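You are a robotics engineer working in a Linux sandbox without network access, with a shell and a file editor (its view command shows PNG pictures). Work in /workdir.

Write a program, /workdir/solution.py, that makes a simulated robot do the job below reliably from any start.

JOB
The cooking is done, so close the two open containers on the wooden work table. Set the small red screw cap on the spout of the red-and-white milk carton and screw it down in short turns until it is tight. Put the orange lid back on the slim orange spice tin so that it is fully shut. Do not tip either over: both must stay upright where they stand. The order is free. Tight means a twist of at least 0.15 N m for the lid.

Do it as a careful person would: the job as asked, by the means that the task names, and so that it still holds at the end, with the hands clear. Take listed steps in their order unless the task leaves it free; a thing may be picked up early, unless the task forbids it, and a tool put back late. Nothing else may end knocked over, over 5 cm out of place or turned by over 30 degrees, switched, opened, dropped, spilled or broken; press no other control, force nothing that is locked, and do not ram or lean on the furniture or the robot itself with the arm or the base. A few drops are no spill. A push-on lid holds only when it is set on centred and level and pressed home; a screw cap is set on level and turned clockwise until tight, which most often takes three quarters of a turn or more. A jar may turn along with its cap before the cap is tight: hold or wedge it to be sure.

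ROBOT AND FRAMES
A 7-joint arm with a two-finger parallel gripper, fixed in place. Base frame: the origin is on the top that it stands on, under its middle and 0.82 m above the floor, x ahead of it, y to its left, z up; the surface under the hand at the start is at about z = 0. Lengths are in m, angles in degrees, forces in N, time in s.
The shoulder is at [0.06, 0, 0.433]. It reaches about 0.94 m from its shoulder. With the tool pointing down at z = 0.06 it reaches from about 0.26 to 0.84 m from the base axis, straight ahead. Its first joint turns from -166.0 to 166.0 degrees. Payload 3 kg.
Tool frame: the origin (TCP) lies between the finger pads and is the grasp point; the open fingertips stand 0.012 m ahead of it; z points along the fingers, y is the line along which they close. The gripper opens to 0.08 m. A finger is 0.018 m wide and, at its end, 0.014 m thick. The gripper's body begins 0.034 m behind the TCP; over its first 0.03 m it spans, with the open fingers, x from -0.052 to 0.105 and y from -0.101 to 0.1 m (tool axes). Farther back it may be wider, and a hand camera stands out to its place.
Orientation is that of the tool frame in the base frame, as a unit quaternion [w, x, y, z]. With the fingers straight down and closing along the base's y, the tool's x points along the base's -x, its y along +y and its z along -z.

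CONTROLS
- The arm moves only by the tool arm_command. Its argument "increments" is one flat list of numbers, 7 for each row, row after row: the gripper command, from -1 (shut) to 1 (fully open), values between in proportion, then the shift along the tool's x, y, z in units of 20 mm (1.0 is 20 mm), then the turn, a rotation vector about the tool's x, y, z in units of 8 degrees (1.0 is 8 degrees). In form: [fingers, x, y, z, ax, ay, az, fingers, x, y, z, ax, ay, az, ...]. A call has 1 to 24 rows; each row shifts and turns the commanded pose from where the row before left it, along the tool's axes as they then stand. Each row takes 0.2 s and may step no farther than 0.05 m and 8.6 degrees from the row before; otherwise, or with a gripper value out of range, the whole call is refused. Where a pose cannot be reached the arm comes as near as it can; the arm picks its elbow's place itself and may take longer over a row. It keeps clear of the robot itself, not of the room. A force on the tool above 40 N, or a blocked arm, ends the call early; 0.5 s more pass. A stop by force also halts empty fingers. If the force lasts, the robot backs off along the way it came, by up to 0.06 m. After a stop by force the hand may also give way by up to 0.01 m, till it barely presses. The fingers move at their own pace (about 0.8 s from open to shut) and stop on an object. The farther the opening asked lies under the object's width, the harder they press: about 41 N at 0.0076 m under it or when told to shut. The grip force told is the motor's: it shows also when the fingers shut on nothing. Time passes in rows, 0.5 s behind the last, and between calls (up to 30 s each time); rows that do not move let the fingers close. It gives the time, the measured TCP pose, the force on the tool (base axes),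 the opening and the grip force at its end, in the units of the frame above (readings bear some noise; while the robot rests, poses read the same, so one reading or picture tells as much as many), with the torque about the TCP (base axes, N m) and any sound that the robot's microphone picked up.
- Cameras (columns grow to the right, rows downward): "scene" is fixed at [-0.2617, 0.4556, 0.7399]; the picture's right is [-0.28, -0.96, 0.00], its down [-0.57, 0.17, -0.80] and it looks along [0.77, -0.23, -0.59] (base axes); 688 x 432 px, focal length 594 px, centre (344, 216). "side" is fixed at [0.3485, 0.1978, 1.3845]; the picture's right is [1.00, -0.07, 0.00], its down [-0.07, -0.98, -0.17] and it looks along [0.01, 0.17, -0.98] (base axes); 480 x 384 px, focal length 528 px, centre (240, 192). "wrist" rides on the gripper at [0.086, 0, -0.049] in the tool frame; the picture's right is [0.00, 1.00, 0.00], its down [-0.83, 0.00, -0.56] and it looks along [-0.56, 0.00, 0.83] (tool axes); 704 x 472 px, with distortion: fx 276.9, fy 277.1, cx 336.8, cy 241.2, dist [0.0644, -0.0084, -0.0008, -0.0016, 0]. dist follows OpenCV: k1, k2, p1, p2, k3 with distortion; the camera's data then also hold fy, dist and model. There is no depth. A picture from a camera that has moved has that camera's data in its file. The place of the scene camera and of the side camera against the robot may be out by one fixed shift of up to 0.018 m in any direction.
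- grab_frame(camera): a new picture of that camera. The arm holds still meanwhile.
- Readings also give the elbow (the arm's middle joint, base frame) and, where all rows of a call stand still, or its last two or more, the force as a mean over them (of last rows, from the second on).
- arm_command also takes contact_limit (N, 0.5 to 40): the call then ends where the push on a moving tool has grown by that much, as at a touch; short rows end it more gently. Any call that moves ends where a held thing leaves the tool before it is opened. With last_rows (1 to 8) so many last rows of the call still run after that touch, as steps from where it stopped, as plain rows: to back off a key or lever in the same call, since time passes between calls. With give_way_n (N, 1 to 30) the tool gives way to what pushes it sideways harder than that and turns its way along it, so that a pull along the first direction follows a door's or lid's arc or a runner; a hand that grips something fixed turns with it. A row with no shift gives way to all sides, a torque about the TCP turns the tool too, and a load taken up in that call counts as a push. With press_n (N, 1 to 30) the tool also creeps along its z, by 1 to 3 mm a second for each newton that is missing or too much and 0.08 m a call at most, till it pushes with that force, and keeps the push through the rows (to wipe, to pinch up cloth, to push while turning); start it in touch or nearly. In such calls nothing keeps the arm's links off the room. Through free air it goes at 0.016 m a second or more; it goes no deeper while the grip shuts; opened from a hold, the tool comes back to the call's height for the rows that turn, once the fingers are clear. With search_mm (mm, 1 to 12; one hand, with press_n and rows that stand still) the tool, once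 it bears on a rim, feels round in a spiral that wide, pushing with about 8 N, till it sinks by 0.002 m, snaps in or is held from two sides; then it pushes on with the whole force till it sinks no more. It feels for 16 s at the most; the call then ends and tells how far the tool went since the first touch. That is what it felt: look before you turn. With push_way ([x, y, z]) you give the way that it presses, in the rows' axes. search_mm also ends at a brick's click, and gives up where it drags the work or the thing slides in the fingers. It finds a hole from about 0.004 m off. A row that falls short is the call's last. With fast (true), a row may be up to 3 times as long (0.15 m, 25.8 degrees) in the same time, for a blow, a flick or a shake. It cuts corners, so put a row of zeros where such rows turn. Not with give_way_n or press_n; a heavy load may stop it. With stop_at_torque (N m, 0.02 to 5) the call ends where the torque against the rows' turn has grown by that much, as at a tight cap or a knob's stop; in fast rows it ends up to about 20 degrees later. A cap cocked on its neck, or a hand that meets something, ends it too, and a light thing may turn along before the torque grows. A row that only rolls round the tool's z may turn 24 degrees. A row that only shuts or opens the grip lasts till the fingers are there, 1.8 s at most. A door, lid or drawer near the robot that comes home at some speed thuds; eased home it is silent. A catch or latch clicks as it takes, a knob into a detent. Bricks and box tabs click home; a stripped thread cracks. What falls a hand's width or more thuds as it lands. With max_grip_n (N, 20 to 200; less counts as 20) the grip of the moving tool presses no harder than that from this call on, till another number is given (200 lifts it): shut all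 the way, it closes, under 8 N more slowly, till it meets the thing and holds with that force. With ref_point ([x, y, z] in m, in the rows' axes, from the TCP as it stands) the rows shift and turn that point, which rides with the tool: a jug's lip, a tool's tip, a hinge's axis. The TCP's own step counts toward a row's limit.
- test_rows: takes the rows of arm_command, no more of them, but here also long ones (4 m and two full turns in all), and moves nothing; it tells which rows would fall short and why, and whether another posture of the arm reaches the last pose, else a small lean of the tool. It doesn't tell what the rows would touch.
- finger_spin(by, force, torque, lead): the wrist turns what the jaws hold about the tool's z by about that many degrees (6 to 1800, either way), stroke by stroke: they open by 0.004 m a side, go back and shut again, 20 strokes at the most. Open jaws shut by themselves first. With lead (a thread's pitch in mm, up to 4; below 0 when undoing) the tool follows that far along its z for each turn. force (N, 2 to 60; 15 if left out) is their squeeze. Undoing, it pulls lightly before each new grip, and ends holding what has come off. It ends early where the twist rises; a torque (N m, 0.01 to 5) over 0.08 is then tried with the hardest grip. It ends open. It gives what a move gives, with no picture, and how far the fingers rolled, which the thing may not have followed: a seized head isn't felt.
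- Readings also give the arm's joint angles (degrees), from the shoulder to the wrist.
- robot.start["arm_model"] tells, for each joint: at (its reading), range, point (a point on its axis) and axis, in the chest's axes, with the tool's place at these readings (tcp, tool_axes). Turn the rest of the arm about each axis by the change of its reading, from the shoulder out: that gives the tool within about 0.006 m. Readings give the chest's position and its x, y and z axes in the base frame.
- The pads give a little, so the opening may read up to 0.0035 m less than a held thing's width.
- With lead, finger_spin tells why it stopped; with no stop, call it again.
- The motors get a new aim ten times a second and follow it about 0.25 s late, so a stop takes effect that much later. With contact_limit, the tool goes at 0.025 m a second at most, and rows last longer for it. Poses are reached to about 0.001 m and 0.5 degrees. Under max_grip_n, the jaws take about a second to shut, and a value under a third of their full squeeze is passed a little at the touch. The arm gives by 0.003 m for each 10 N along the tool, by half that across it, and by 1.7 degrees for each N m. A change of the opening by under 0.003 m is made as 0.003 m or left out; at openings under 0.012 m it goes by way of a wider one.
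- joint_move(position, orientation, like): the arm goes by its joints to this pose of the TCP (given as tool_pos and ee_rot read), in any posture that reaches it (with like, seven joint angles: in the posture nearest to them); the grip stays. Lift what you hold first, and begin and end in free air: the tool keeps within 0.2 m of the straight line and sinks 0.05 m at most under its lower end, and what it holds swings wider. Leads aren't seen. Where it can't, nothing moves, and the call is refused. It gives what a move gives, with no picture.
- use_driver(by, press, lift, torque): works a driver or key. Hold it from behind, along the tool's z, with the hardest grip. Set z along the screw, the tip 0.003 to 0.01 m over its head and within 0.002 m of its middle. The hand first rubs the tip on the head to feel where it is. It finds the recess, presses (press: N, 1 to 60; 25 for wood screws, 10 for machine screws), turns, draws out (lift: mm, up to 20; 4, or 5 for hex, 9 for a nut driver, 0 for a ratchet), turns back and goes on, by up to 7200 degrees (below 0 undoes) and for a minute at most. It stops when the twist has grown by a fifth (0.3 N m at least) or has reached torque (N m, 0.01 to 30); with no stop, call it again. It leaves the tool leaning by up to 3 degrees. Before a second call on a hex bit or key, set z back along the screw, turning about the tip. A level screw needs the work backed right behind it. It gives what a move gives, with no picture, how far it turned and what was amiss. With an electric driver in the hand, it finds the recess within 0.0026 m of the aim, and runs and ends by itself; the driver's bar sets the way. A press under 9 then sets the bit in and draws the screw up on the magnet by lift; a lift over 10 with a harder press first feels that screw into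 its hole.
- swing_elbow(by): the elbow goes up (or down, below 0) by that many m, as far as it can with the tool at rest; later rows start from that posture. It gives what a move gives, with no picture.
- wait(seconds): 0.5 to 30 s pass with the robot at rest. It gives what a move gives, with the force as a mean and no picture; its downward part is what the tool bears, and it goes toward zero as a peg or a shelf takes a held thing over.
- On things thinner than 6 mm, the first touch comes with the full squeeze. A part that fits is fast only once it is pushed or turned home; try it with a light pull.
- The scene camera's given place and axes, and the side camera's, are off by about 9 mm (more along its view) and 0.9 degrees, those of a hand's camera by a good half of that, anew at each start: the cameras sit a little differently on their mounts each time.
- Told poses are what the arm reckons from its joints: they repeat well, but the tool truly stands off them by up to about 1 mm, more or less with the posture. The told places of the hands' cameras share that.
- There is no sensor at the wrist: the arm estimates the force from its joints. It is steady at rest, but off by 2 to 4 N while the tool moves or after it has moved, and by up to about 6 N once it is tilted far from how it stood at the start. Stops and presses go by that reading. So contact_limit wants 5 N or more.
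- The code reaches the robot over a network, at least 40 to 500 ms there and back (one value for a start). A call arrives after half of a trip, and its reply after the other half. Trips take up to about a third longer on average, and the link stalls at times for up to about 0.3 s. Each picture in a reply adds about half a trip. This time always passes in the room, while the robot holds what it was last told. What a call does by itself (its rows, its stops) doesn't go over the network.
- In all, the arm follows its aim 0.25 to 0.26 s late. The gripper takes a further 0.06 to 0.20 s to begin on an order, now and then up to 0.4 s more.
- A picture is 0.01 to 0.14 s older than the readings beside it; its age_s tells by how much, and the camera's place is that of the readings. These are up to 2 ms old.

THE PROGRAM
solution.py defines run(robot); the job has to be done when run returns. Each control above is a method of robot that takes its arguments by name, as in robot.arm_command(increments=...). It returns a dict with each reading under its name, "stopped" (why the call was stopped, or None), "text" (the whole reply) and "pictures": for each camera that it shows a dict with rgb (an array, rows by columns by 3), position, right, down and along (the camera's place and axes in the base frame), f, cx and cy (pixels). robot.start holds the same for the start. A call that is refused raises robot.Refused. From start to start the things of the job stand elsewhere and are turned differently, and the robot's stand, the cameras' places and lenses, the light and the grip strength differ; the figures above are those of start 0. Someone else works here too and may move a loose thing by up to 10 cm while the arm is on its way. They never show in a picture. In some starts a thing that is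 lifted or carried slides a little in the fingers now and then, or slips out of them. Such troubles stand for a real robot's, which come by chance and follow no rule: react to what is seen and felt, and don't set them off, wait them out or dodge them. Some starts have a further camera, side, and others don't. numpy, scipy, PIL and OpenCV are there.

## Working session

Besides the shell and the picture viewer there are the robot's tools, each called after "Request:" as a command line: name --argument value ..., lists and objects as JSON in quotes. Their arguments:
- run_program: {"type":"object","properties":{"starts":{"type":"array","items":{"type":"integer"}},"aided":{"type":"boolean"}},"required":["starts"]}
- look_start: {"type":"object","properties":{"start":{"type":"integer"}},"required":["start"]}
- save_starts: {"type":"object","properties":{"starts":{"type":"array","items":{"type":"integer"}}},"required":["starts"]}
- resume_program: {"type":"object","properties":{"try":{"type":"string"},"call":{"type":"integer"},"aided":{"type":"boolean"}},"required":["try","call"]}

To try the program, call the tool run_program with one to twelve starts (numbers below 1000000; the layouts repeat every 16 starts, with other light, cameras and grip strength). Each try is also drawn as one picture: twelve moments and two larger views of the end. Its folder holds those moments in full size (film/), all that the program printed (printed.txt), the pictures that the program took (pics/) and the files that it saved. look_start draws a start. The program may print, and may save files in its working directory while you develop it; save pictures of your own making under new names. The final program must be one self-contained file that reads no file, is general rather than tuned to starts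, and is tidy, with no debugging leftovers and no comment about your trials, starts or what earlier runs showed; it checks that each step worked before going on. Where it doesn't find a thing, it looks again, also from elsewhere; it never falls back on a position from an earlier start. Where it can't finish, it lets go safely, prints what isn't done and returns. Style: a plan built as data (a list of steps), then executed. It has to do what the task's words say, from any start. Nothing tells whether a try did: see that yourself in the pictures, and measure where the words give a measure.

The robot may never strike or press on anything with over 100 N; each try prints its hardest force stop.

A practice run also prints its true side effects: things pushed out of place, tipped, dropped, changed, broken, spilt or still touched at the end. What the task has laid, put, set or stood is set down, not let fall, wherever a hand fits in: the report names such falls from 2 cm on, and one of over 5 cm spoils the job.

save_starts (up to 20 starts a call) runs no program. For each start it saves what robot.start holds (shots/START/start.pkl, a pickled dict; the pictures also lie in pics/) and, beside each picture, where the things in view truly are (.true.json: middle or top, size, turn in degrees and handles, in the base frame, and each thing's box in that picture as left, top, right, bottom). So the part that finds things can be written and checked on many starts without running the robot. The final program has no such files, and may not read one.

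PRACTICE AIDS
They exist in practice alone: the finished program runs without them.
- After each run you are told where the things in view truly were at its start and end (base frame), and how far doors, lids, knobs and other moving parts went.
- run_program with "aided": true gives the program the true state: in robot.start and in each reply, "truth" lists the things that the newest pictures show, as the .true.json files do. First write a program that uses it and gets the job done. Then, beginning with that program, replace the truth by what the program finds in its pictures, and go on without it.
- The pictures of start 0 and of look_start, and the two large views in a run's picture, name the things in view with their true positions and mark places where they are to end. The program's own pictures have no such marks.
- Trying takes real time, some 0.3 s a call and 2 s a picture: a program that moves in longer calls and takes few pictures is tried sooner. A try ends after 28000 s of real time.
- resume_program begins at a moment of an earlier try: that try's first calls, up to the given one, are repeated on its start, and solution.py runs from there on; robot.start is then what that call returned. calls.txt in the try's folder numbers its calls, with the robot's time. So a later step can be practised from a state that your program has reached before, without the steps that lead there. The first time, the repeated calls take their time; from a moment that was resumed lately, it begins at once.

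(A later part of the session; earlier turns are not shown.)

```bash
cd /workdir && sed -n 1,520p solution.py
```

```text
"""Close the milk carton with its screw cap and the spice tin with its push-on lid.

The parts are found by colour and size, then measured by fitting their outlines in
pictures of the hand's camera, whose mount is calibrated along the way. Grasps are
chosen for their room against the carton, the tin and a stereo map of the clutter.
Lengths are in m, angles in degrees, forces in N. A pose is (x, y, z, yaw, lean).
"""
from dataclasses import dataclass, field
from enum import IntEnum
from typing import Callable

import cv2
import numpy as np
from scipy.spatial import cKDTree
from scipy.spatial.transform import Rotation

UP = np.array([0.0, 0.0, 1.0])


@dataclass(frozen=True)
class Shape:
    """A part that is round about the vertical, or whose mouth is."""
    radius: float
    height: float
    circles: tuple      # (radius, height) of the circles that make up its outline
    colour: str


SHAPES = {
    "cap": Shape(0.0134, 0.0113, ((0.0129, 0.0), (0.0127, 0.0098), (0.0117, 0.0112)), "red"),
    "lid": Shape(0.0240, 0.014, ((0.0233, 0.0), (0.0233, 0.0128)), "orange"),
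    "carton": Shape(0.0345, 0.198, ((0.0160, 0.188), (0.0107, 0.198)), "pale"),
    "tin": Shape(0.020, 0.107, ((0.0187, 0.107),), "steel"),
}
CARTON_TOP = 0.185          # height of the carton's red top at its edges
FLANGE = SHAPES["carton"].circles[0]


class Trouble(Exception):
    """A step did not work; the text says why, and `back_to` the stage to take the work up from."""

    def __init__(self, text, back_to=None):
        super().__init__(text)
        self.back_to = back_to


def ramp(x, zero, one):
    return np.clip((x - zero) / (one - zero), 0.0, 1.0)


def turn(axis, degrees):
    return Rotation.from_euler(axis, degrees, degrees=True).as_matrix()


def ring(count, radius=1.0, z=0.0):
    angle = np.arange(count) * 2 * np.pi / count
    return np.c_[radius * np.cos(angle), radius * np.sin(angle), np.full(count, z)]


def unit(v):
    return v / np.maximum(np.linalg.norm(v, axis=-1, keepdims=True), 1e-12)


def apart(a, b):
    """The level distance between places."""
    return np.linalg.norm(np.asarray(a)[..., :2] - np.asarray(b)[..., :2], axis=-1)


def azimuth(place):
    return np.degrees(np.arctan2(place[1], place[0]))


def wrap(angle, period):
    return (angle + period / 2) % period - period / 2


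# ---------------------------------------------------------------- pictures

CAMERA_PLACE = np.array([0.086, 0.0, -0.049])       # the hand's camera in the tool frame
CAMERA_AXES = np.array([[0.0, 1.0, 0.0], [-0.8269, 0.0, -0.5623], [-0.5623, 0.0, 0.8269]])
WOOD = np.array([92.0, 69.0, 43.0])                 # the table's colour, in a picture without cast and well exposed


class View:
    """A picture with its camera. `gains` correct its colours; `mount` is its shift and turn off its told place."""

    def __init__(self, picture, gains=1.0, mount=None):
        self.rgb = np.asarray(picture["rgb"], np.float32) * np.float32(gains)
        self.told_place = np.asarray(picture["position"], float)
        u, _, vt = np.linalg.svd([picture["right"], picture["down"], picture["along"]])
        self.told_axes = u @ vt
        self.focal = np.array([picture["f"], picture.get("fy", picture["f"])], float)
        self.centre = np.array([picture["cx"], picture["cy"]], float)
        self.dist = np.asarray(picture.get("dist", np.zeros(5)), float)
        self.matrix = np.array([[self.focal[0], 0, self.centre[0]], [0, self.focal[1], self.centre[1]], [0, 0, 1]])
        self.mount = np.zeros(6) if mount is None else mount

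    def tool(self):
        """Place and axes of the tool, for a picture of the hand's camera."""
        axes = self.told_axes.T @ CAMERA_AXES
        return self.told_place - axes @ CAMERA_PLACE, axes

    def camera(self, mount=None):
        mount = self.mount if mount is None else mount
        axes = Rotation.from_rotvec(mount[3:]).as_matrix() @ self.told_axes
        return self.told_place + self.told_axes.T @ mount[:3], axes

    def project(self, points, mount=None):
        place, axes = self.camera(mount)
        q = (points - place) @ axes.T
        depth = np.maximum(q[..., 2], 1e-3)
        x, y = np.clip(q[..., 0] / depth, -2, 2), np.clip(q[..., 1] / depth, -2, 2)
        k1, k2, p1, p2, k3 = self.dist
        rr = x * x + y * y
        radial = 1 + rr * (k1 + rr * (k2 + rr * k3))
        bent = np.stack([x * radial + 2 * p1 * x * y + p2 * (rr + 2 * x * x),
                         y * radial + 2 * p2 * x * y + p1 * (rr + 2 * y * y)], -1)
        return bent * self.focal + self.centre

    def rays(self, pixels):
        flat = cv2.undistortPoints(np.asarray(pixels, float).reshape(-1, 1, 2), self.matrix, self.dist)[:, 0]
        return np.c_[flat, np.ones(len(flat))] @ self.camera()[1]

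    def on_level(self, pixels, z):
        """Where the pixels' rays meet the level z; far away for rays that do not go down."""
        place, rays = self.camera()[0], self.rays(pixels)
        return place + rays * ((z - place[2]) / np.minimum(rays[:, 2], -1e-3))[:, None]

    def inside(self, pixels, margin=2):
        limit = np.array(self.rgb.shape[1::-1]) - 1 - margin
        return np.all((pixels >= margin) & (pixels <= limit), axis=-1)

    def smooth(self, sigma):
        return cv2.GaussianBlur(self.rgb, (0, 0), sigma)


def sample(image, pixels):
    """Values of an image at an (n, m, 2) array of pixel places."""
    pixels = pixels.astype(np.float32)
    return np.concatenate([cv2.remap(image, pixels[i:i + 30000], None, cv2.INTER_LINEAR)
                           for i in range(0, len(pixels), 30000)])


def colour_gains(picture):
    """Factors for red, green and blue that undo a camera's cast and exposure, judged by the table's wood.

    The wood is the warmest wide stretch that the picture shows within the arm's reach.
    """
    view, places = View(picture), np.vstack([ring(int(600 * radius), radius) for radius in np.arange(0.3, 0.8, 0.01)])
    pixels = view.project(places[places[:, 0] > 0])
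    pixels = pixels[view.inside(pixels)]
    if len(pixels) < 200:
        return np.ones(3)
    colours = sample(view.smooth(1.5), pixels[None])[0] + 1
    lit = colours[colours.sum(1) > 0.6 * np.median(colours.sum(1))]
    wood = lit[np.argsort(lit[:, 2] / lit[:, 0])[len(lit) // 10:2 * len(lit) // 5]]
    return WOOD / (np.median(wood / wood[:, :1], 0) * np.median(wood[:, 0]))


def colour_maps(view):
    """Each pixel's colour, by green and blue as parts of red, which stay the same in light and shade."""
    rgb = view.smooth(0.8)
    green, blue = ((rgb[..., channel] + 3) / (rgb[..., 0] + 3) for channel in (1, 2))
    pale = ramp(blue, 0.55, 0.70) * ramp(green, 0.65, 0.80)
    orange = ramp(green, 0.67, 0.59) * ramp(green - blue, 0.12, 0.20) * ramp(blue, 0.42, 0.32)
    return {"red": ramp(green, 0.50, 0.38) * ramp(green - blue, 0.24, 0.16),
            "orange": orange, "by orange": cv2.dilate(orange, np.ones((3, 3))),
            "wood": ramp(green, 0.62, 0.66) * ramp(blue, 0.70, 0.64),
            "pale": pale, "steel": np.maximum(pale, ramp(rgb[..., 0], 32.0, 20.0))}


def table_top(view):
    """The largest stretch of wood in a picture of the hand's camera, leaving out the rows that show the fingers."""
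    wood = (colour_maps(view)["wood"] > 0.5).astype(np.uint8)
    wood[int(0.7 * len(wood)):] = 0
    _, labels, stats, _ = cv2.connectedComponentsWithStats(cv2.morphologyEx(wood, cv2.MORPH_OPEN, np.ones((5, 5))))
    areas = np.r_[0, stats[1:, cv2.CC_STAT_AREA]]
    return ((labels == areas.argmax()) * wood).astype(np.float32)


def bare_places(views, around):
    """Places round a part, and well in reach, at which one of the pictures shows nothing but the table's wood."""
    distances = (0.03, 0.06, 0.09, 0.12, 0.16, 0.20, 0.25, 0.30, 0.35, 0.40, 0.46)
    places = around + np.vstack([ring(max(16, int(120 * distance)), distance) for distance in distances])
    patches = places[:, None] + np.r_[ring(6, 0.015), ring(12, 0.035)]
    told, bare = apart(patches, around) > 0.03, False
    for view in views:
        pixels = view.project(patches)
        wood = sample(table_top(view), pixels) * view.inside(pixels)
        bare = bare | (np.sum(wood * told, 1) > 0.85 * told.sum(1))
    return places[bare & (np.abs(apart(places, [0, 0]) - 0.54) < 0.20)]


def likeness(view, maps, kind, feet):
    """How much the picture looks, from 0 to 1, as if such a thing stood at each of these feet."""
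    shape = SHAPES[kind]
    sight = unit(feet + shape.height / 2 * UP - view.camera()[0])
    across = unit(np.cross(sight, UP))

    def share(colour, offsets):
        return sample(maps[colour], view.project(feet[:, None] + offsets)).mean(1)

    if kind == "carton":
        top = share("red", np.r_[ring(12, 0.024, CARTON_TOP), ring(12, 0.030, CARTON_TOP)])
        spout = ramp(share("pale", ring(12, 0.013, 0.190)), 0.0, 0.8)
        return top * spout * (1 - share("red", ring(16, 0.060, CARTON_TOP)))
    if kind == "tin":
        def strips(sides):
            return np.stack([shape.radius * (s * across + np.sqrt(max(0, 1 - s * s)) * np.cross(across, UP)) + z * UP
                             for s in sides for z in np.linspace(0.01, 0.08, 6)], 1)
        body = ramp(share("orange", strips((-0.75, -0.4, 0.0, 0.4, 0.75))), 0.0, 0.7)
        mouth = share("steel", np.r_[ring(8, 0.015, shape.height), ring(4, 0.006, shape.height)])
        return body * mouth * (1 - share("orange", strips((-1.45, 1.45))))
    steep = np.abs(sight[:, 2:])
    upward = np.cross(across, sight) * (shape.radius * steep + shape.height / 2 * np.sqrt(1 - steep ** 2))

    def oval(disc):
        return (disc[None, :, :1] * (shape.radius * across)[:, None] + disc[None, :, 1:2] * upward[:, None]
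                + shape.height / 2 * UP)
    body = share(shape.colour, oval(np.r_[ring(12, 0.8), ring(6, 0.45)]))
    if kind == "lid":       # of an overturned lid, only the rim shows
        rim = ramp(share("by orange", ring(24, shape.radius - 0.001, shape.height)), 0.4, 0.85)
        body = np.maximum(body, 0.9 * rim * share("wood", ring(8, 0.006, shape.height / 2)))
    return body * (1 - share(shape.colour, oval(ring(16, 1.35)))) ** 2


def spot(view, kind, near=None, within=0.15, count=3):
    """The likeliest places of a thing in reach, as (likeness, foot), best first."""
    shape, maps = SHAPES[kind], colour_maps(view)
    seeds = cv2.blur(maps[shape.colour], (5, 5)) > 0.25
    if kind in ("carton", "tin"):
        seeds &= cv2.dilate(maps["red" if kind == "carton" else "orange"], np.ones((61, 61))) > 0.8
    elif kind == "lid":
        seeds = cv2.morphologyEx(seeds.astype(np.uint8), cv2.MORPH_CLOSE, np.ones((61, 61)))
    rows, columns = np.nonzero(seeds[::2, ::2])
    if not len(rows):
        return []
    level = {"carton": 0.190, "tin": shape.height}.get(kind, shape.height / 2)
    feet = view.on_level(2 * np.c_[columns, rows], level) * [1, 1, 0]
    feet = feet[(feet[:, 0] > 0.0) & (np.abs(apart(feet, [0.06, 0]) - 0.53) < 0.35)]
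    if near is not None:
        feet = feet[apart(feet, near) < within]
    if not len(feet):
        return []
    scores, found = likeness(view, maps, kind, feet), []
    while len(found) < count and scores.max() > 0.15:
        best = scores.argmax()
        close = apart(feet, feet[best]) < 0.04
        found.append((float(scores[best]), feet[close & (scores > 0.95 * scores[best])].mean(0)))
        scores[close] = 0
    return found


def likely_places(views, kind):
    """Places where the pictures show such a thing, first those that several of them agree on."""
    found = [spot(view, kind) for view in views]

    def support(sighting):
        return sighting[0] + sum(max([score for score, foot in each if apart(foot, sighting[1]) < 0.06], default=0.0)
                                 for each in found)

    places = []
    for score, foot in sorted(sum(found, []), key=support, reverse=True):
        if score > 0.25 and all(apart(foot, place) > 0.08 for place in places):
            places.append(foot)
    return places[:3]


# ---------------------------------------------------------------- measuring

WARMTH = np.array([1.0, -1.35, 0.0])    # above 0 for red and orange, 0 for wood and shadow, below 0 for white


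@dataclass
class Edges:
    """Points of a part's outline (in its own axes), and where a picture shows them."""
    view: View
    points: np.ndarray
    pixels: np.ndarray
    normals: np.ndarray
    sought: int

    def misfit(self, foot, axes=np.eye(3), mount=None):
        """How far outside of the seen edge each point lies, in pixels."""
        shown = self.view.project(foot + self.points @ axes.T, mount)
        return np.sum((shown - self.pixels) * self.normals, 1)

    def agreement(self, foot, axes=np.eye(3), tolerance=0.8):
        """The share of the outline that was found within so many pixels, or within half a millimetre."""
        distances = np.linalg.norm(foot + self.points @ axes.T - self.view.told_place, axis=1)
        limits = np.maximum(tolerance, 0.0005 * self.view.focal[0] / distances)
        return np.sum(np.abs(self.misfit(foot, axes)) < limits) / self.sought


def outline(view, circles, foot, axes, lower_edge=False):
    """The points of the circles (or of the lowest alone) that lie on their common outline, with outward normals."""
    points = np.vstack([ring(90, radius, z) for radius, z in circles])
    pixels = view.project(foot + points @ axes.T)
    tangents = view.project(foot + (points + 0.01 * np.cross(UP, points)) @ axes.T) - pixels
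    normals = unit(tangents[:, ::-1] * [1, -1])
    hull = cv2.convexHull(pixels.astype(np.float32), returnPoints=False)[:, 0]
    normals *= np.sign(np.sum(normals * (pixels - pixels[hull].mean(0)), 1))[:, None]
    chosen = hull[points[hull, 2] == circles[0][1]] if lower_edge else hull
    return points[chosen], pixels[chosen], normals[chosen]


def trace(view, image, colour, points, pixels, normals, reach):
    """Seek, along each normal, the border of a patch of this colour (for steel: a bright line)."""
    steps = np.arange(-reach - 3.0, reach + 3.01, 0.25)
    profile = sample(image, pixels[:, None] + steps[None, :, None] * normals[:, None])

    def shifted(by):
        return profile[:, 12 + by:len(steps) - 12 + by]

    if colour == "steel":
        middle, sides = shifted(0)[..., 2], np.stack([shifted(-10)[..., 2], shifted(10)[..., 2]])
        strength = (middle - sides.mean(0)) * ramp(middle - sides.max(0), 0.0, 4.0) / 4
    else:
        strength = (shifted(-3) - shifted(3)) @ WARMTH * (-1 if colour == "pale" else 1)
    best = np.clip(strength.argmax(1), 1, strength.shape[1] - 2)
    before, peak, after = (strength[np.arange(len(best)), best + k] for k in (-1, 0, 1))
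    found = (peak > 2.5) & (peak >= np.maximum(before, after)) & view.inside(pixels, reach + 3)
    offset = steps[12 + best] + 0.125 * (after - before) / np.maximum(2 * peak - before - after, 1e-6)
    return Edges(view, points[found], (pixels + offset[:, None] * normals)[found], normals[found], len(points))


def adjust(misfit, start, expected, spread, tolerance, rounds=5):
    """Robust least squares on misfits in pixels, with each number held near what is expected."""
    numbers = np.array(start, float)
    for _ in range(rounds):
        now = misfit(numbers)
        slopes = np.stack([(misfit(numbers + 0.01 * step) - now) / 0.01 for step in np.diag(spread)], 1)
        weighted = slopes.T / (1 + (now / tolerance) ** 2)
        pull = weighted @ now + (numbers - expected) / spread
        numbers = numbers - spread * np.linalg.solve(weighted @ slopes + np.eye(len(numbers)), pull)
    return numbers


def fit_outline(view, circles, colour, placing, start, spread, reaches, lower_edge=False):
    """Adjust the numbers that `placing` turns into (foot, axes) till the outline fits the picture."""
    image, numbers = view.smooth(0.7), np.array(start, float)
    for reach in reaches:
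        edges = trace(view, image, colour, *outline(view, circles, *placing(numbers), lower_edge), reach)
        if len(edges.points) < 15:
            return numbers, edges, 0.0
        numbers = adjust(lambda v: edges.misfit(*placing(v)), numbers, start, np.array(spread), 0.3 * reach)
    return numbers, edges, edges.agreement(*placing(numbers))


def upright(foot):
    return foot, np.eye(3)


def measure(view, kind, foot, height_spread=0.0001):
    """Fit a thing that stands near this foot; gives its foot, its edges and the share of them that agree."""
    shape = SHAPES[kind]
    return fit_outline(view, shape.circles, shape.colour, upright, foot * [1, 1, 0], (0.01, 0.01, height_spread),
                       (8, 5, 3, 2, 2))


def measure_around(view, circles, colour, foot):
    """Fit an outline from a foot and from a little to each side of it; gives the best foot and its agreement."""
    fits = [fit_outline(view, circles, colour, upright, foot + shift, (0.005, 0.005, 0.0001), (8, 5, 3, 2, 2))
            for shift in np.r_[np.zeros((1, 3)), ring(6, 0.004)]]
    foot, _, agreement = max(fits, key=lambda fit: fit[2])
    return foot * [1, 1, 0], agreement


def measure_height(view, kind, foot, axes, guesses, play=0.00002, lower_edge=True):
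    """How far above this foot a part shows, sought from several guesses; gives that and the agreement."""
    shape = SHAPES[kind]
    fits = [fit_outline(view, shape.circles, shape.colour, lambda v: (foot + axes @ v, axes), guess * UP,
                        (play, play, 0.003), (6, 3, 2, 2), lower_edge) for guess in guesses]
    shift, _, agreement = max(fits, key=lambda fit: fit[2])
    return shift[2], agreement


def hollowness(view, kind, foot):
    """How much darker a part is just within its edge than on it: near 0 for its top, well above for its inside."""
    shape, red = SHAPES[kind], view.smooth(0.5)[..., 0]
    rings = np.array([ring(48, shape.radius - inset, shape.height) for inset in (0.0017, 0.0045)])
    edge, within = sample(red, view.project(foot + rings)) + 3
    return 1 - np.quantile(within / edge, 0.3)


def calibrate(mount, sightings):
    """Fit the camera's mount together with the feet of things seen from several sides.

    `sightings` is a list of (foot, edges in each picture); gives the mount and the feet.
    """
    def misfit(v):
        return np.concatenate([edges.misfit(v[6 + 3 * i:9 + 3 * i], mount=v[:6])
                               for i, (_, seen) in enumerate(sightings) for edges in seen])

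    feet = np.array([foot for foot, _ in sightings])
    expected = np.r_[np.zeros(6), (feet * [1, 1, 0]).ravel()]
    spread = np.r_[[0.004] * 3, [0.008] * 3, [0.02, 0.02, 0.0005] * len(feet)]
    numbers = np.r_[mount, feet.ravel()]
    for tolerance in (8.0, 2.0, 0.6):
        numbers = adjust(misfit, numbers, expected, spread, tolerance, rounds=3)
    return numbers[:6], numbers[6:].reshape(-1, 3)


def carton_heading(view, foot, guesses=range(0, 90, 9)):
    """Fit the square of the carton's red top from several guesses; gives its turn (of four alike) and the agreement."""
    side = np.array([(SHAPES["carton"].radius, y, CARTON_TOP) for y in np.linspace(-0.031, 0.031, 24)])
    points, next_points = (np.vstack([(side + [0, by, 0]) @ turn("z", 90 * i).T for i in range(4)])
                           for by in (0.0, 0.001))
    image = view.smooth(0.7)

    def fit(guess):
        numbers = start = np.r_[foot, guess]
        for reach in (10, 5, 3):
            pixels, ahead = (view.project(numbers[:3] + p @ turn("z", numbers[3]).T) for p in (points, next_points))
            normals = unit((ahead - pixels)[:, ::-1] * [1, -1])
            normals *= np.sign(np.sum(normals * (pixels - pixels.mean(0)), 1))[:, None]
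            edges = trace(view, image, "red", points, pixels, normals, reach)
            numbers = adjust(lambda v: edges.misfit(v[:3], turn("z", v[3])), numbers, start,
                             np.array([0.001, 0.001, 0.0005, 10.0]), 0.4 * reach)
        return numbers[3], edges.agreement(numbers[:3], turn("z", numbers[3]), 1.5)

    return max(map(fit, guesses), key=lambda result: result[1])


def rose_with_hand(before, after, foot):
    """Whether the side of the tin at this foot has kept its place in the pictures rather than on the table."""
    radius, camera = SHAPES["tin"].radius, before.camera()[0]
    side = np.vstack([ring(60, radius, z) for z in np.arange(0.002, 0.095, 0.001)])
    sight = camera - foot - side
    at_lid = side + sight * (SHAPES["tin"].height - 0.013 - side[:, 2:]) / sight[:, 2:]
    shown = (np.sum(side * sight * [1, 1, 0], 1) > 0) & (apart(at_lid, UP) > SHAPES["lid"].radius + 0.001)
    was, now = (view.project(foot + side[shown])[None] for view in (before, after))
    seen, image = sample(before.smooth(1.0), was), after.smooth(1.0)
    risen, stayed = (np.abs(sample(image, pixels) - seen).mean() for pixels in (was, now))
    return risen < 0.95 * stayed


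def relief(views):
    """Points that stand above the table, from pictures taken side by side (plane-sweep stereo)."""
    first, images = views[0], [view.smooth(0.8) for view in views]
    height, width = first.rgb.shape[:2]
    grid = np.stack(np.meshgrid(np.arange(0, width, 2), np.arange(0, height, 2)), -1)
    own, place, rays = images[0][::2, ::2], first.camera()[0], first.rays(grid.reshape(-1, 2))
    rays = (rays / -np.minimum(rays[:, 2:], -0.05)).reshape(*own.shape)
    drops = 1 / np.linspace(1 / (place[2] + 0.02), 1 / (place[2] - 0.21), 80)
    costs = np.empty((len(drops), *own.shape[:2]), np.float32)
    for i, drop in enumerate(drops):
        points = (place + drop * rays).astype(np.float32)
        differences = [np.abs(sample(image, view.project(points)) - own).sum(2)
                       for view, image in zip(views[1:], images[1:])]
        costs[i] = cv2.blur(np.mean(differences, 0), (5, 5))
    best, least = costs.argmin(0), costs.min(0)
    rival = np.where(np.abs(np.arange(len(drops))[:, None, None] - best) > 3, costs, np.inf).min(0)
    points = place + drops[best][..., None] * rays
    sure = (rival > 1.5 * least + 2.0) & (points[..., 2] > 0.018) & (best < len(drops) - 1)
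    return condensed(points[sure])


def condensed(points):
    """Drop lone points and draw the others toward their neighbours, as stereo matching widens all edges."""
    distances, neighbours = cKDTree(points).query(points, 60, distance_upper_bound=0.01)
    counts = np.isfinite(distances).sum(1)
    return (np.r_[points, np.zeros((1, 3))][neighbours].sum(1) / counts[:, None])[counts >= 16]


# ---------------------------------------------------------------- the arm's build, and room for it

AMPLE_ROOM, LEAST_ROOM = 0.02, 0.003


def tool_axes(yaw, lean):
    """Fingers down, turned by yaw; a lean above 0 dips the camera's side of the hand."""
    return turn("z", yaw) @ np.diag([-1.0, 1.0, -1.0]) @ turn("y", -lean)


def yaw_and_lean(axes, near_yaw):
    yaw = np.degrees(np.arctan2(-axes[0, 1], axes[1, 1]))
    return near_yaw + wrap(yaw - near_yaw, 360), np.degrees(np.arcsin(-axes[2, 0]))


def block(xs, ys, zs):
    """Points on the faces of a box."""
    ticks = [np.linspace(low, high, 2 + int((high - low) / 0.008)) for low, high in (xs, ys, zs)]
    points = np.stack(np.meshgrid(*ticks), -1).reshape(-1, 3)
    return points[np.any((points == points.min(0)) | (points == points.max(0)), axis=1)]


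HAND = np.vstack([block((-0.022, 0.022), (-0.101, 0.101), (-0.060, -0.034)),     # body, lower part
                  block((-0.032, 0.032), (-0.104, 0.104), (-0.125, -0.060)),     # body, upper part
                  block((-0.052, -0.030), (-0.017, 0.017), (-0.081, -0.044)),    # box on its back
                  block((0.030, 0.080), (-0.007, 0.007), (-0.097, -0.065)),      # camera's stalk
                  block((0.075, 0.108), (-0.016, 0.016), (-0.081, -0.048)),      # camera
                  block((-0.045, 0.045), (-0.045, 0.090), (-0.160, -0.108))])    # last link


def hand_points(pose, opening):
    half = opening / 2
    fingers = [block((-0.010, 0.010), (side, side + 0.022), (-0.034, 0.012)) for side in (half, -half - 0.022)]
    return pose[:3] + np.vstack([HAND, *fingers]) @ tool_axes(*pose[3:]).T


class Build:
    """The arm's kinematics, and balls that cover its wrist and forearm."""

    def __init__(self, reading):
        model = reading["arm_model"]
        chest, chest_axes = np.array(reading["chest position"]), np.array(reading["chest axes"])
        self.rest, self.range = np.array(model["at"]), np.array(model["range"]) + [2.0, -2.0]
        self.pivots = chest + np.array(model["point"]) @ chest_axes
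        self.axes = unit(np.array(model["axis"]) @ chest_axes)
        self.tcp = chest + np.array(model["tcp"]) @ chest_axes
        self.tool = (np.array(model["tool_axes"]) @ chest_axes).T
        wrist, (forearm, side, roll) = self.pivots[5], self.axes[4:]
        neck = self.tcp + roll * np.dot(wrist - self.tcp, roll)
        self.balls = [(4, wrist + a * forearm + b * side, radius) for a, b, radius in (
            (0.0, 0.0, 0.056), (0.0, 0.04, 0.056), (0.0, 0.08, 0.054), (-0.06, 0.085, 0.045),
            (-0.12, 0.07, 0.045), (-0.18, 0.04, 0.055), (-0.24, 0.0, 0.065))]
        self.balls += [(5, neck + a * roll, 0.052) for a in (-0.04, 0.0, 0.04)] + [(5, (wrist + neck) / 2, 0.056)]

    def links(self, joints):
```

```bash
cd /workdir && sed -n 520,1000p solution.py
```

```text
    def links(self, joints):
        """How each link is turned and shifted from where it was at the model's readings."""
        turns = Rotation.from_rotvec(self.axes * (joints - self.rest)[:, None], degrees=True).as_matrix()
        axes, shift, frames = np.eye(3), np.zeros(3), []
        for own, pivot in zip(turns, self.pivots):
            axes, shift = axes @ own, shift + axes @ (pivot - own @ pivot)
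            frames.append((axes, shift))
        return frames

    def solve(self, joints, pose, locked=()):
        """The joints for a pose that lie nearest to these, or None if there are none."""
        goal = tool_axes(*pose[3:])
        for _ in range(30):
            frames = self.links(joints)
            tcp = frames[-1][0] @ self.tcp + frames[-1][1]
            error = np.r_[pose[:3] - tcp, Rotation.from_matrix(goal @ (frames[-1][0] @ self.tool).T).as_rotvec()]
            if np.linalg.norm(error) < 0.002:
                return joints if np.all((joints > self.range[:, 0]) & (joints < self.range[:, 1])) else None
            spins = np.array([axes @ axis for (axes, _), axis in zip(frames, self.axes)])
            arms = tcp - np.array([axes @ pivot + shift for (axes, shift), pivot in zip(frames, self.pivots)])
            slopes = np.c_[np.cross(spins, arms), spins].T
            slopes[:, list(locked)] = 0
            step = np.degrees(slopes.T @ np.linalg.solve(slopes @ slopes.T + 1e-4 * np.eye(6), error))
            joints = joints + step * min(1.0, 15 / np.abs(step).max())
        return None

    def follow(self, poses):
        """The joints at each of these poses, with the elbow up at the first; None if one is out of reach."""
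        bearing = azimuth(poses[0])
        joints = self.solve(np.array([bearing, 10, 0, 125, 0, 45, bearing - poses[0][3]]), poses[0], locked=(2,))
        stops = [joints]
        for start, goal in zip(poses, poses[1:]):
            for pose in line(start, goal, 0.03, 12.0):
                if joints is not None:
                    joints = self.solve(joints, pose)
            stops.append(joints)
        return None if joints is None else stops

    def ball_places(self, joints):
        frames = self.links(joints)
        return (np.array([frames[link][0] @ centre + frames[link][1] for link, centre, _ in self.balls]),
                np.array([radius for _, _, radius in self.balls]))


def line(start, goal, step=0.04, angle=8.0):
    """Poses from start (left out) to goal, no farther apart than step and angle, in an arc round the base."""
    first, last = (np.r_[np.hypot(*pose[:2]), np.radians(azimuth(pose)), pose[2:]] for pose in (start, goal))
    way = (last - first) * [1, max(first[0], last[0]), 1, 1, 1]
    count = int(np.ceil(max(1, np.linalg.norm(way[:3]) / step, np.linalg.norm(way[3:]) / angle)))
    polar = np.linspace(first, last, count + 1)[1:]
    return np.c_[polar[:, 0] * np.cos(polar[:, 1]), polar[:, 0] * np.sin(polar[:, 1]), polar[:, 2:]]


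@dataclass
class Table:
    """What is known to stand on the table."""
    feet: dict = field(default_factory=dict)
    seen_from: dict = field(default_factory=dict)   # the distance from which each foot was measured
    heading: float = 0.0                            # the carton's turn
    first_heading: float = 0.0                      # and that before the cap went on
    clutter: dict = field(default_factory=dict)     # the points last seen around each thing
    columns: cKDTree = None

    def update(self, kind, foot, camera):
        """Take a new measure of a thing, unless it only confirms one from nearer by; gives whether it was taken."""
        distance = np.linalg.norm(camera - foot - SHAPES[kind].height * UP)
        known = kind in self.feet and apart(foot, self.feet[kind]) < 0.015
        if known and distance > max(self.seen_from[kind], 0.36) + 0.03:
            return False
        self.feet[kind], self.seen_from[kind] = foot * [1, 1, 0], distance
        return True

    def gap_to(self, kind, points):
        shape, offset = SHAPES[kind], points - self.feet[kind] * [1, 1, 0]
        if kind == "carton":
            outside = np.abs(offset @ turn("z", self.heading))[:, :2] - shape.radius - 0.002
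            level = np.linalg.norm(np.maximum(outside, 0), axis=1)
        else:
            level = np.maximum(np.linalg.norm(offset[:, :2], axis=1) - shape.radius, 0)
        return np.hypot(level, np.maximum(offset[:, 2] - shape.height, 0))

    def map_clutter(self, around, points):
        """Keep these points, but for those on the job's own things, as columns that reach down to the table."""
        self.clutter[around] = np.unique(np.round(points / 0.004), axis=0) * 0.004
        for kind in self.feet:
            self.clutter = {key: kept[self.gap_to(kind, kept) > 0.015] for key, kept in self.clutter.items()}
        tops = np.vstack(list(self.clutter.values()))
        stacked = np.vstack([(tops - depth * UP)[tops[:, 2] > depth] for depth in np.arange(0, 0.22, 0.008)])
        self.columns = cKDTree(np.unique(np.round(stacked / 0.004), axis=0) * 0.004) if len(stacked) else None

    def room(self, points, radii=0.0, besides=()):
        """The least gap between balls around these points and the things on the table, up to what is ample."""
        gaps = [self.gap_to(kind, points) for kind in self.feet if kind not in besides]
        if np.any(radii):
            gaps.append(points[:, 2])
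        least = min([np.min(gap - radii) for gap in gaps] + [AMPLE_ROOM])
        if least > 0 and self.columns is not None:
            gaps = self.columns.query(points, distance_upper_bound=np.max(radii) + least + 0.002)[0] - 0.002
            least = min(least, np.min(gaps - radii))
        return least

    def gap_along(self, foot, camera):
        """How near the line of sight to a flat part passes by the carton or the tin."""
        sight = np.linspace(foot + 0.007 * UP, camera, 60)
        return min([self.gap_to(kind, sight).min() for kind in ("carton", "tin") if kind in self.feet], default=1.0)


# ---------------------------------------------------------------- moving

TRAVEL = 0.27       # the tool crosses the table at this height or above
TOUCH = 6.0         # a push of this size counts as a touch
GIVE = 0.00025      # the tool is sent this much lower for each newton of push that is missing


def raised(pose, by):
    return pose + np.array([0.0, 0.0, by, 0.0, 0.0])


def at_height(pose, z):
    return raised(pose, z - pose[2])


def toward_middle(pose):
    """The level shift that brings a pose into the middle of the reach, where the hand can turn and lean any way."""
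    radius = np.hypot(*pose[:2])
    return np.r_[pose[:2] * (np.clip(radius, 0.46, 0.70) / radius - 1), 0.0, 0.0, 0.0]


def yaws_at(place, sweep=0.0, step=2.5):
    """The yaws over a place from which the wrist's range allows a clockwise turn by `sweep`."""
    return azimuth(place) + np.arange(sweep - 95.0, 196.0, step)


class Arm:
    """Sends the tool through poses of the base frame. `pose` is where it was sent, `seen` where a look found it."""

    def __init__(self, robot):
        self.robot, self.build, self.reading = robot, Build(robot.start), robot.start
        self.pose, self.seen, self.axes = np.zeros(5), np.zeros(5), np.eye(3)
        self.opening, self.mount, self.unloaded, self.heard = 0.08, np.zeros(6), 0.0, ""
        self.gains = colour_gains(robot.grab_frame(camera="wrist")["pictures"]["wrist"])
        self.look()

    def look(self):
        """Take a picture; where the tool stands off by more than the arm's resolution, reckon from there."""
        view = View(self.robot.grab_frame(camera="wrist")["pictures"]["wrist"], self.gains, self.mount)
        (place, axes), joints = view.tool(), self.reading["joint angles"]
        self.seen = np.r_[place, yaw_and_lean(axes, joints[0] + joints[2] - joints[6])]
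        shifted, sunk = apart(self.seen, self.pose) > 0.0009, abs(place[2] - self.pose[2]) > 0.0007
        turned = Rotation.from_matrix(axes @ self.axes.T).magnitude() > np.radians(0.7)
        self.pose = np.where([shifted, shifted, sunk, turned, turned], self.seen, self.pose)
        self.axes = axes if turned else self.axes
        return view

    def send(self, poses, **options):
        """Go through the poses, one row each; False if the arm stopped on its way."""
        for first in range(0, len(poses), 24):
            rows = []
            for pose in poses[first:first + 24]:
                axes = tool_axes(*pose[3:])
                rows += [self.opening / 0.04 - 1, *((pose - self.pose)[:3] @ self.axes / 0.02),
                         *(Rotation.from_matrix(self.axes.T @ axes).as_rotvec(degrees=True) / 8)]
                self.pose, self.axes = pose, axes
            self.reading = self.robot.arm_command(increments=[round(float(x), 5) for x in rows], **options)
            self.heard += str(self.reading.get("heard", ""))
            if self.reading["stopped"] or np.linalg.norm(self.reading["tool_pos"] - self.pose[:3]) > 0.008:
                self.look()
                return False
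        return True

    def go_through(self, poses, **options):
        if not self.send(poses, **options):
            raise Trouble(f"the arm did not get there: {self.reading['stopped'] or 'out of reach'}")

    def go(self, goal, step=0.04, angle=8.0, rests=0, **options):
        self.go_through([*line(self.pose, goal, step, angle), *[goal] * rests], **options)

    def take_posture(self):
        """With the tool at rest, bring the arm into the posture that the plans take it to have."""
        stops, joints = self.build.follow([self.pose]), np.array(self.reading["joint angles"])
        if stops and np.abs(stops[0] - joints).max() > 3.0:
            x, y, z, w = Rotation.from_matrix(self.axes).as_quat().tolist()
            self.reading = self.robot.joint_move(position=self.pose[:3].tolist(), orientation=[w, x, y, z],
                                                 like=stops[0].tolist())
            self.look()

    def travel(self, goal):
        """Go up, across and down to a pose."""
        if self.pose[2] < TRAVEL - 0.003:
            self.go(at_height(self.pose, TRAVEL), 0.025)
        way = [self.pose, at_height(goal, max(goal[2], TRAVEL))]
        if not self.build.follow(way):
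            way[1:1] = [pose + toward_middle(pose) for pose in way]
        for pose in way[1:]:
            self.go(pose)
        self.take_posture()
        if goal[2] < TRAVEL:
            self.go(goal, 0.025)

    def joints_at(self, goal, *further):
        """The joints after travelling to a pose and at further ones; None where out of reach."""
        stops = self.build.follow([at_height(goal, max(goal[2], TRAVEL)), goal, *further])
        return stops and stops[1:]

    def within_reach(self, *poses):
        """Poses to look from, shifted together as far as it takes to reach them; None if that does not help."""
        for by in (0.0, 0.02, 0.04, 0.06, 0.08):
            shifted = [pose + by * unit(toward_middle(poses[0])) for pose in poses]
            if self.joints_at(*shifted):
                return shifted
        return None

    def settle(self, goal):
        """Come to a pose nearby as exactly as the arm can, and take the force there for no push."""
        for _ in range(3):
            self.go(goal, 0.01, rests=2)
            self.look()
            if apart(self.seen, goal) < 0.0007:
                break
            self.pose = np.r_[0.4 * goal[:2] + 0.6 * self.seen[:2], self.pose[2:]]
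        self.unloaded += self.push()

    def push(self):
        return self.reading.get("mean force", self.reading["wrist_force"])[2] - self.unloaded

    def lower(self, by):
        """Go straight down slowly, or till something is touched."""
        self.send(line(self.pose, raised(self.pose, -by), 0.0007), contact_limit=TOUCH)
        return self.look()

    def bear(self, force, goal):
        """Turn and shift sideways to a pose, going down or up so as to push with a force."""
        missing = force - self.push()
        depth = GIVE * np.clip(missing, -12.0, 7.0) * (abs(missing) > 1.5)
        self.go(at_height(goal, self.pose[2] - depth), angle=5.0, rests=2)
        return self.look()

    def press(self, force, goal):
        """Bring the push up or down to a force."""
        for _ in range(8):
            view = self.bear(force, goal)
            if abs(force - self.push()) < 2.5:
                break
        return view

    def grip(self, opening):
        self.opening = opening
        self.send([self.pose], max_grip_n=200)
        return self.reading["gripper_width"]


# ---------------------------------------------------------------- the job

class Stage(IntEnum):
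    """How far a part has come."""
    UNKNOWN = 0
    CAMERA_READY = 1
    LOOSE = 2
    UPRIGHT = 3
    IN_THE_OPEN = 4
    HELD = 5
    SET_ON = 6
    SQUARE = 7
    HOME = 8
    CHECKED = 9


@dataclass(frozen=True)
class Closure:
    """How a part goes on its container."""
    container: str
    set_on: float       # height of the part's underside when it is set on
    home: float         # and when it is closed
    tilt: float         # at which it hooks over the rim
    play: float         # how far off centre it may sit
    edge_shows: bool    # whether its lower edge stands out against the container
    hides_rim: float    # the height on the part at which its colour hides the container's bare rim
    agreement: float    # the least share of its outline that fits a picture when it sits squarely


CLOSURES = {"cap": Closure("carton", 0.1935, 0.191, 10.0, 0.00002, True, 0.004, 0.6),
            "lid": Closure("tin", 0.097, 0.096, 0.0, 0.0006, False, 0.011, 0.3)}
LEANS = (0.0, 8.0, -8.0, 14.0, -14.0, 20.0, -20.0, 25.0, -25.0, 27.0, 30.0, -35.0, -45.0)
TIPS = ((33.0, -57.0), (30.0, -40.0))       # the hand's leans before and after each tip that turns a part over
STROKES = (100.0, 80.0, 60.0)       # the hand's turn with one grip on the cap, as its reach allows
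LONG_STEP, SHORT_STEP = 20.0, 7.0   # and from one look to the next
CAP_PRESS = 23.0                    # under it the table holds the carton with about 0.2 N m
LID_PRESS = 20.0
NUDGES = 0.0018 * np.array([[0, 0, 0], [1, 0, 0], [-1, 0, 0], [0, 1, 0], [0, -1, 0]])
HOOK = ((0.0025, 0.006, 1), (0.0025, 0.0, 1), (-0.0012, -0.0005, 1), (-0.0003, -0.002, 0))
# the part's way over the rim: its shift toward its low side, its height over the rim and its share of the tilt


def fingertip_depth(lean):
    """How far the fingers' lowest edge lies under the grasp point."""
    return 0.012 * np.cos(np.radians(lean)) + 0.009 * np.sin(np.radians(abs(lean)))


def grasp(kind, lean, lift=0.0015):
    """A hold: the part's foot in the tool's axes, and the lean at which the part is level.

    The fingers point at the part's middle and end `lift` above its underside.
    """
    middle = SHAPES[kind].height / 2
    above = lift + fingertip_depth(lean) - middle
    return np.r_[above / np.cos(np.radians(lean)) * UP - middle * tool_axes(0.0, lean)[2], lean]


def centred(hold):
    """A hold as it is once the fingers have shut."""
    return hold * [1, 0, 1, 1]


def pose_for(hold, foot, yaw, tilt=0.0):
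    """The pose at which a part in this hold has its foot at a place, and is level but for the tilt."""
    return np.r_[foot - tool_axes(yaw, hold[3] + tilt) @ hold[:3], yaw, hold[3] + tilt]


def swing(middle, yaw, leans, reach, count=13):
    """Poses from one lean to another, in which the fingers point at a place that lies `reach` ahead of them."""
    return [np.r_[middle - reach * tool_axes(yaw, lean)[:, 2], yaw, lean] for lean in np.linspace(*leans, count)]


def wide_for(kind, off_centre=0.0):
    """The opening with which the fingers pass by a part."""
    return min(2 * (SHAPES[kind].radius + abs(off_centre)) + 0.018, 0.08)


def rise_in_fingers(view, kind, hold, cant=0.0):
    """How far above this hold the part between the fingers shows, if canted so far; gives that and the agreement."""
    place, axes = view.tool()
    level = axes @ tool_axes(0.0, hold[3]).T
    canted = level @ turn("x", cant)
    foot = place + axes @ hold[:3] + (level - canted) @ UP * SHAPES[kind].height / 2
    return measure_height(view, kind, foot, canted, (0.003, 0.0, -0.003, -0.006), 0.0002)


class Job:
    def __init__(self, robot):
        self.arm, self.table = Arm(robot), Table()
        views = [View(picture, colour_gains(picture)) for picture in robot.start["pictures"].values()]
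        self.hints = {kind: likely_places(views, kind) for kind in SHAPES}
        self.stage = dict.fromkeys(CLOSURES, Stage.UNKNOWN)
        self.calibrated = False
        self.overhead = {}          # the latest pictures from above each thing
        self.hold = None            # of the part in the fingers
        self.taken_from = None      # its foot and the yaw when it was picked up

    # ------------------------------------------------------------ finding

    def note(self, view):
        """Update the places of the open containers and loose parts that a picture shows; gives their kinds."""
        kinds = [closure.container for part, closure in CLOSURES.items() if self.stage[part] < Stage.SET_ON]
        kinds += [part for part in CLOSURES if self.stage[part] < Stage.HELD]
        return [kind for kind in kinds if self.recognise(view, kind)]

    def recognise(self, view, kind):
        for score, guess in spot(view, kind):
            if score < 0.4 or (kind in CLOSURES and self.table.gap_along(guess, view.camera()[0]) == 0):
                continue
            foot, _, agreement = measure(view, kind, guess, 0.0001 if self.calibrated else 0.005)
            expected = kind in self.table.feet and apart(foot, self.table.feet[kind]) < 0.015
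            if agreement + score / 2 > (0.75 if expected else 0.9):
                if self.table.update(kind, foot, view.camera()[0]) and kind == "carton":
                    self.table.heading = self.table.first_heading = carton_heading(view, foot)[0]
                return True
        return False

    def lose(self, kind, near):
        self.table.feet.pop(kind, None)
        self.hints[kind].insert(0, near)

    def find(self, kind):
        """Where a thing stands. Looks from high up: toward each hint of it, then from bearings to either side."""
        hints = self.hints[kind][:3] or [self.arm.pose]
        outlooks = [(azimuth(place), np.clip(np.hypot(*place[:2]), 0.38, 0.48)) for place in hints]
        outlooks += [(np.clip(outlooks[0][0] + by, -30, 90), 0.40) for by in (25, 50, -25, -50)]
        for bearing, radius in outlooks:
            pose = np.r_[turn("z", bearing) @ [radius, 0.0, 0.42], bearing, -10.0]
            if kind not in self.table.feet and self.arm.joints_at(pose):
                self.arm.travel(pose)
                self.note(self.arm.look())
        if kind not in self.table.feet:
            raise Trouble(f"the {kind} is nowhere to be seen")
        return self.table.feet[kind]

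    def look_down_on(self, kind):
        """Three pictures side by side from above a thing, at the handiest yaw from which nothing hides it."""
        foot, steps = self.table.feet[kind], ((0.02, 0.02, 0), (0.02, -0.02, 0), (-0.02, -0.02, 0))

        def cost(yaw):
            camera = foot + 0.30 * UP + tool_axes(yaw, -10.0) @ (CAMERA_PLACE + [0.03, 0, 0])
            hidden = kind in CLOSURES and self.table.gap_along(foot, camera) < 0.015
            return 1000 * hidden + abs(yaw - self.arm.pose[3]) + 2 * max(0, abs(yaw - azimuth(foot) - 20) - 70)

        for yaw in sorted(yaws_at(foot, step=5.0), key=cost):
            places = [foot + 0.30 * UP + turn("z", yaw) @ step for step in steps]
            poses = self.arm.within_reach(*[np.r_[place, yaw, -10.0] for place in places])
            if poses:
                self.arm.travel(poses[0])
                views = [self.arm.look()]
                for pose in poses[1:]:
                    self.arm.go(pose)
                    views.append(self.arm.look())
                return views
        raise Trouble(f"the {kind} is out of reach")

    def survey(self, kind):
        """Find a thing and map what stands around it."""
        for _ in range(4):
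            foot = self.find(kind)
            views = self.look_down_on(kind)
            if not any(kind in self.note(view) for view in views[::-1]):
                self.lose(kind, foot)
            elif apart(foot, self.table.feet[kind]) < 0.025:
                self.overhead[kind] = views
                self.table.map_clutter(kind, relief(views))
                return self.table.feet[kind]
        raise Trouble(f"the {kind} does not show from above where it seemed to be")

    def survey_container(self, kind):
        self.survey(CLOSURES[kind].container)

    def hover_over(self, pose):
        """Travel to above a pose, and see that nothing has been moved since the way down to it was planned."""
        planned = dict(self.table.feet)
        self.arm.travel(at_height(pose, TRAVEL))
        for kind in self.note(self.arm.look()):
            if kind in planned and apart(planned[kind], self.table.feet[kind]) > 0.015:
                self.table.clutter.pop(kind, None)
                raise Trouble(f"the {kind} has been moved")

    def measure_close(self, view, kind):
        """Measure a thing that should be right under the hand."""
        foot, agreement = measure_around(view, SHAPES[kind].circles, SHAPES[kind].colour, self.table.feet[kind])
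        if agreement < 0.25 or apart(foot, self.table.feet[kind]) > (0.006 if kind in CLOSURES else 0.015):
            self.table.clutter.pop(kind, None)
            raise Trouble(f"the {kind} is no longer where it was")
        self.table.update(kind, foot, view.camera()[0])
        return foot

    def calibrate_camera(self, _):
        """Look at the carton's spout from all round and from several heights, to learn how the hand's camera sits."""
        if self.calibrated:
            return
        arm, foot, seen = self.arm, self.find("carton"), []
        arm.opening = 0.08
        for yaw, height in ((5.0, 0.33), (-60.0, 0.235), (30.0, 0.27), (120.0, 0.225), (75.0, 0.30)):
            for pose in arm.within_reach(np.r_[foot[:2], height, azimuth(foot) + yaw, 0.0]) or ():
                arm.go(pose) if seen else arm.travel(pose)
                view = arm.look()
                guesses = [foot] + [guess for _, guess in spot(view, "carton", foot, 0.025, 1)]
                _, edges, agreement = max((measure(view, "carton", guess, 0.005) for guess in guesses),
                                          key=lambda fit: fit[2])
                if agreement > 0.5:
                    seen.append(edges)
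            if not seen:
                break
        if len(seen) >= 4:
            mount, (foot,) = calibrate(arm.mount, [(foot, seen)])
            misfits = [np.median(np.abs(edges.misfit(foot, mount=mount))) for edges in seen]
            if max(misfits) < 1.2:
                arm.mount, self.table.feet["carton"], self.calibrated = mount, foot * [1, 1, 0], True
                return
        self.lose("carton", foot)
        raise Trouble("the looks at the spout do not agree")

    # ------------------------------------------------------------ choosing

    def room_for_hand(self, way, opening, besides):
        return self.table.room(np.vstack([hand_points(pose, opening) for pose in way]), besides=besides)

    def room_for_arm(self, way):
        """The room of wrist and forearm along a way; none where it is out of reach."""
        stops = self.arm.joints_at(*way)
        return min(self.table.room(*self.arm.build.ball_places(joints)) for joints in stops) if stops else 0.0

    def has_room(self, way, kind):
        return self.room_for_hand(way, wide_for(kind), (kind,)) >= LEAST_ROOM and self.room_for_arm(way) >= LEAST_ROOM

    def best_yaw(self, way_at, yaws, opening, besides):
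```

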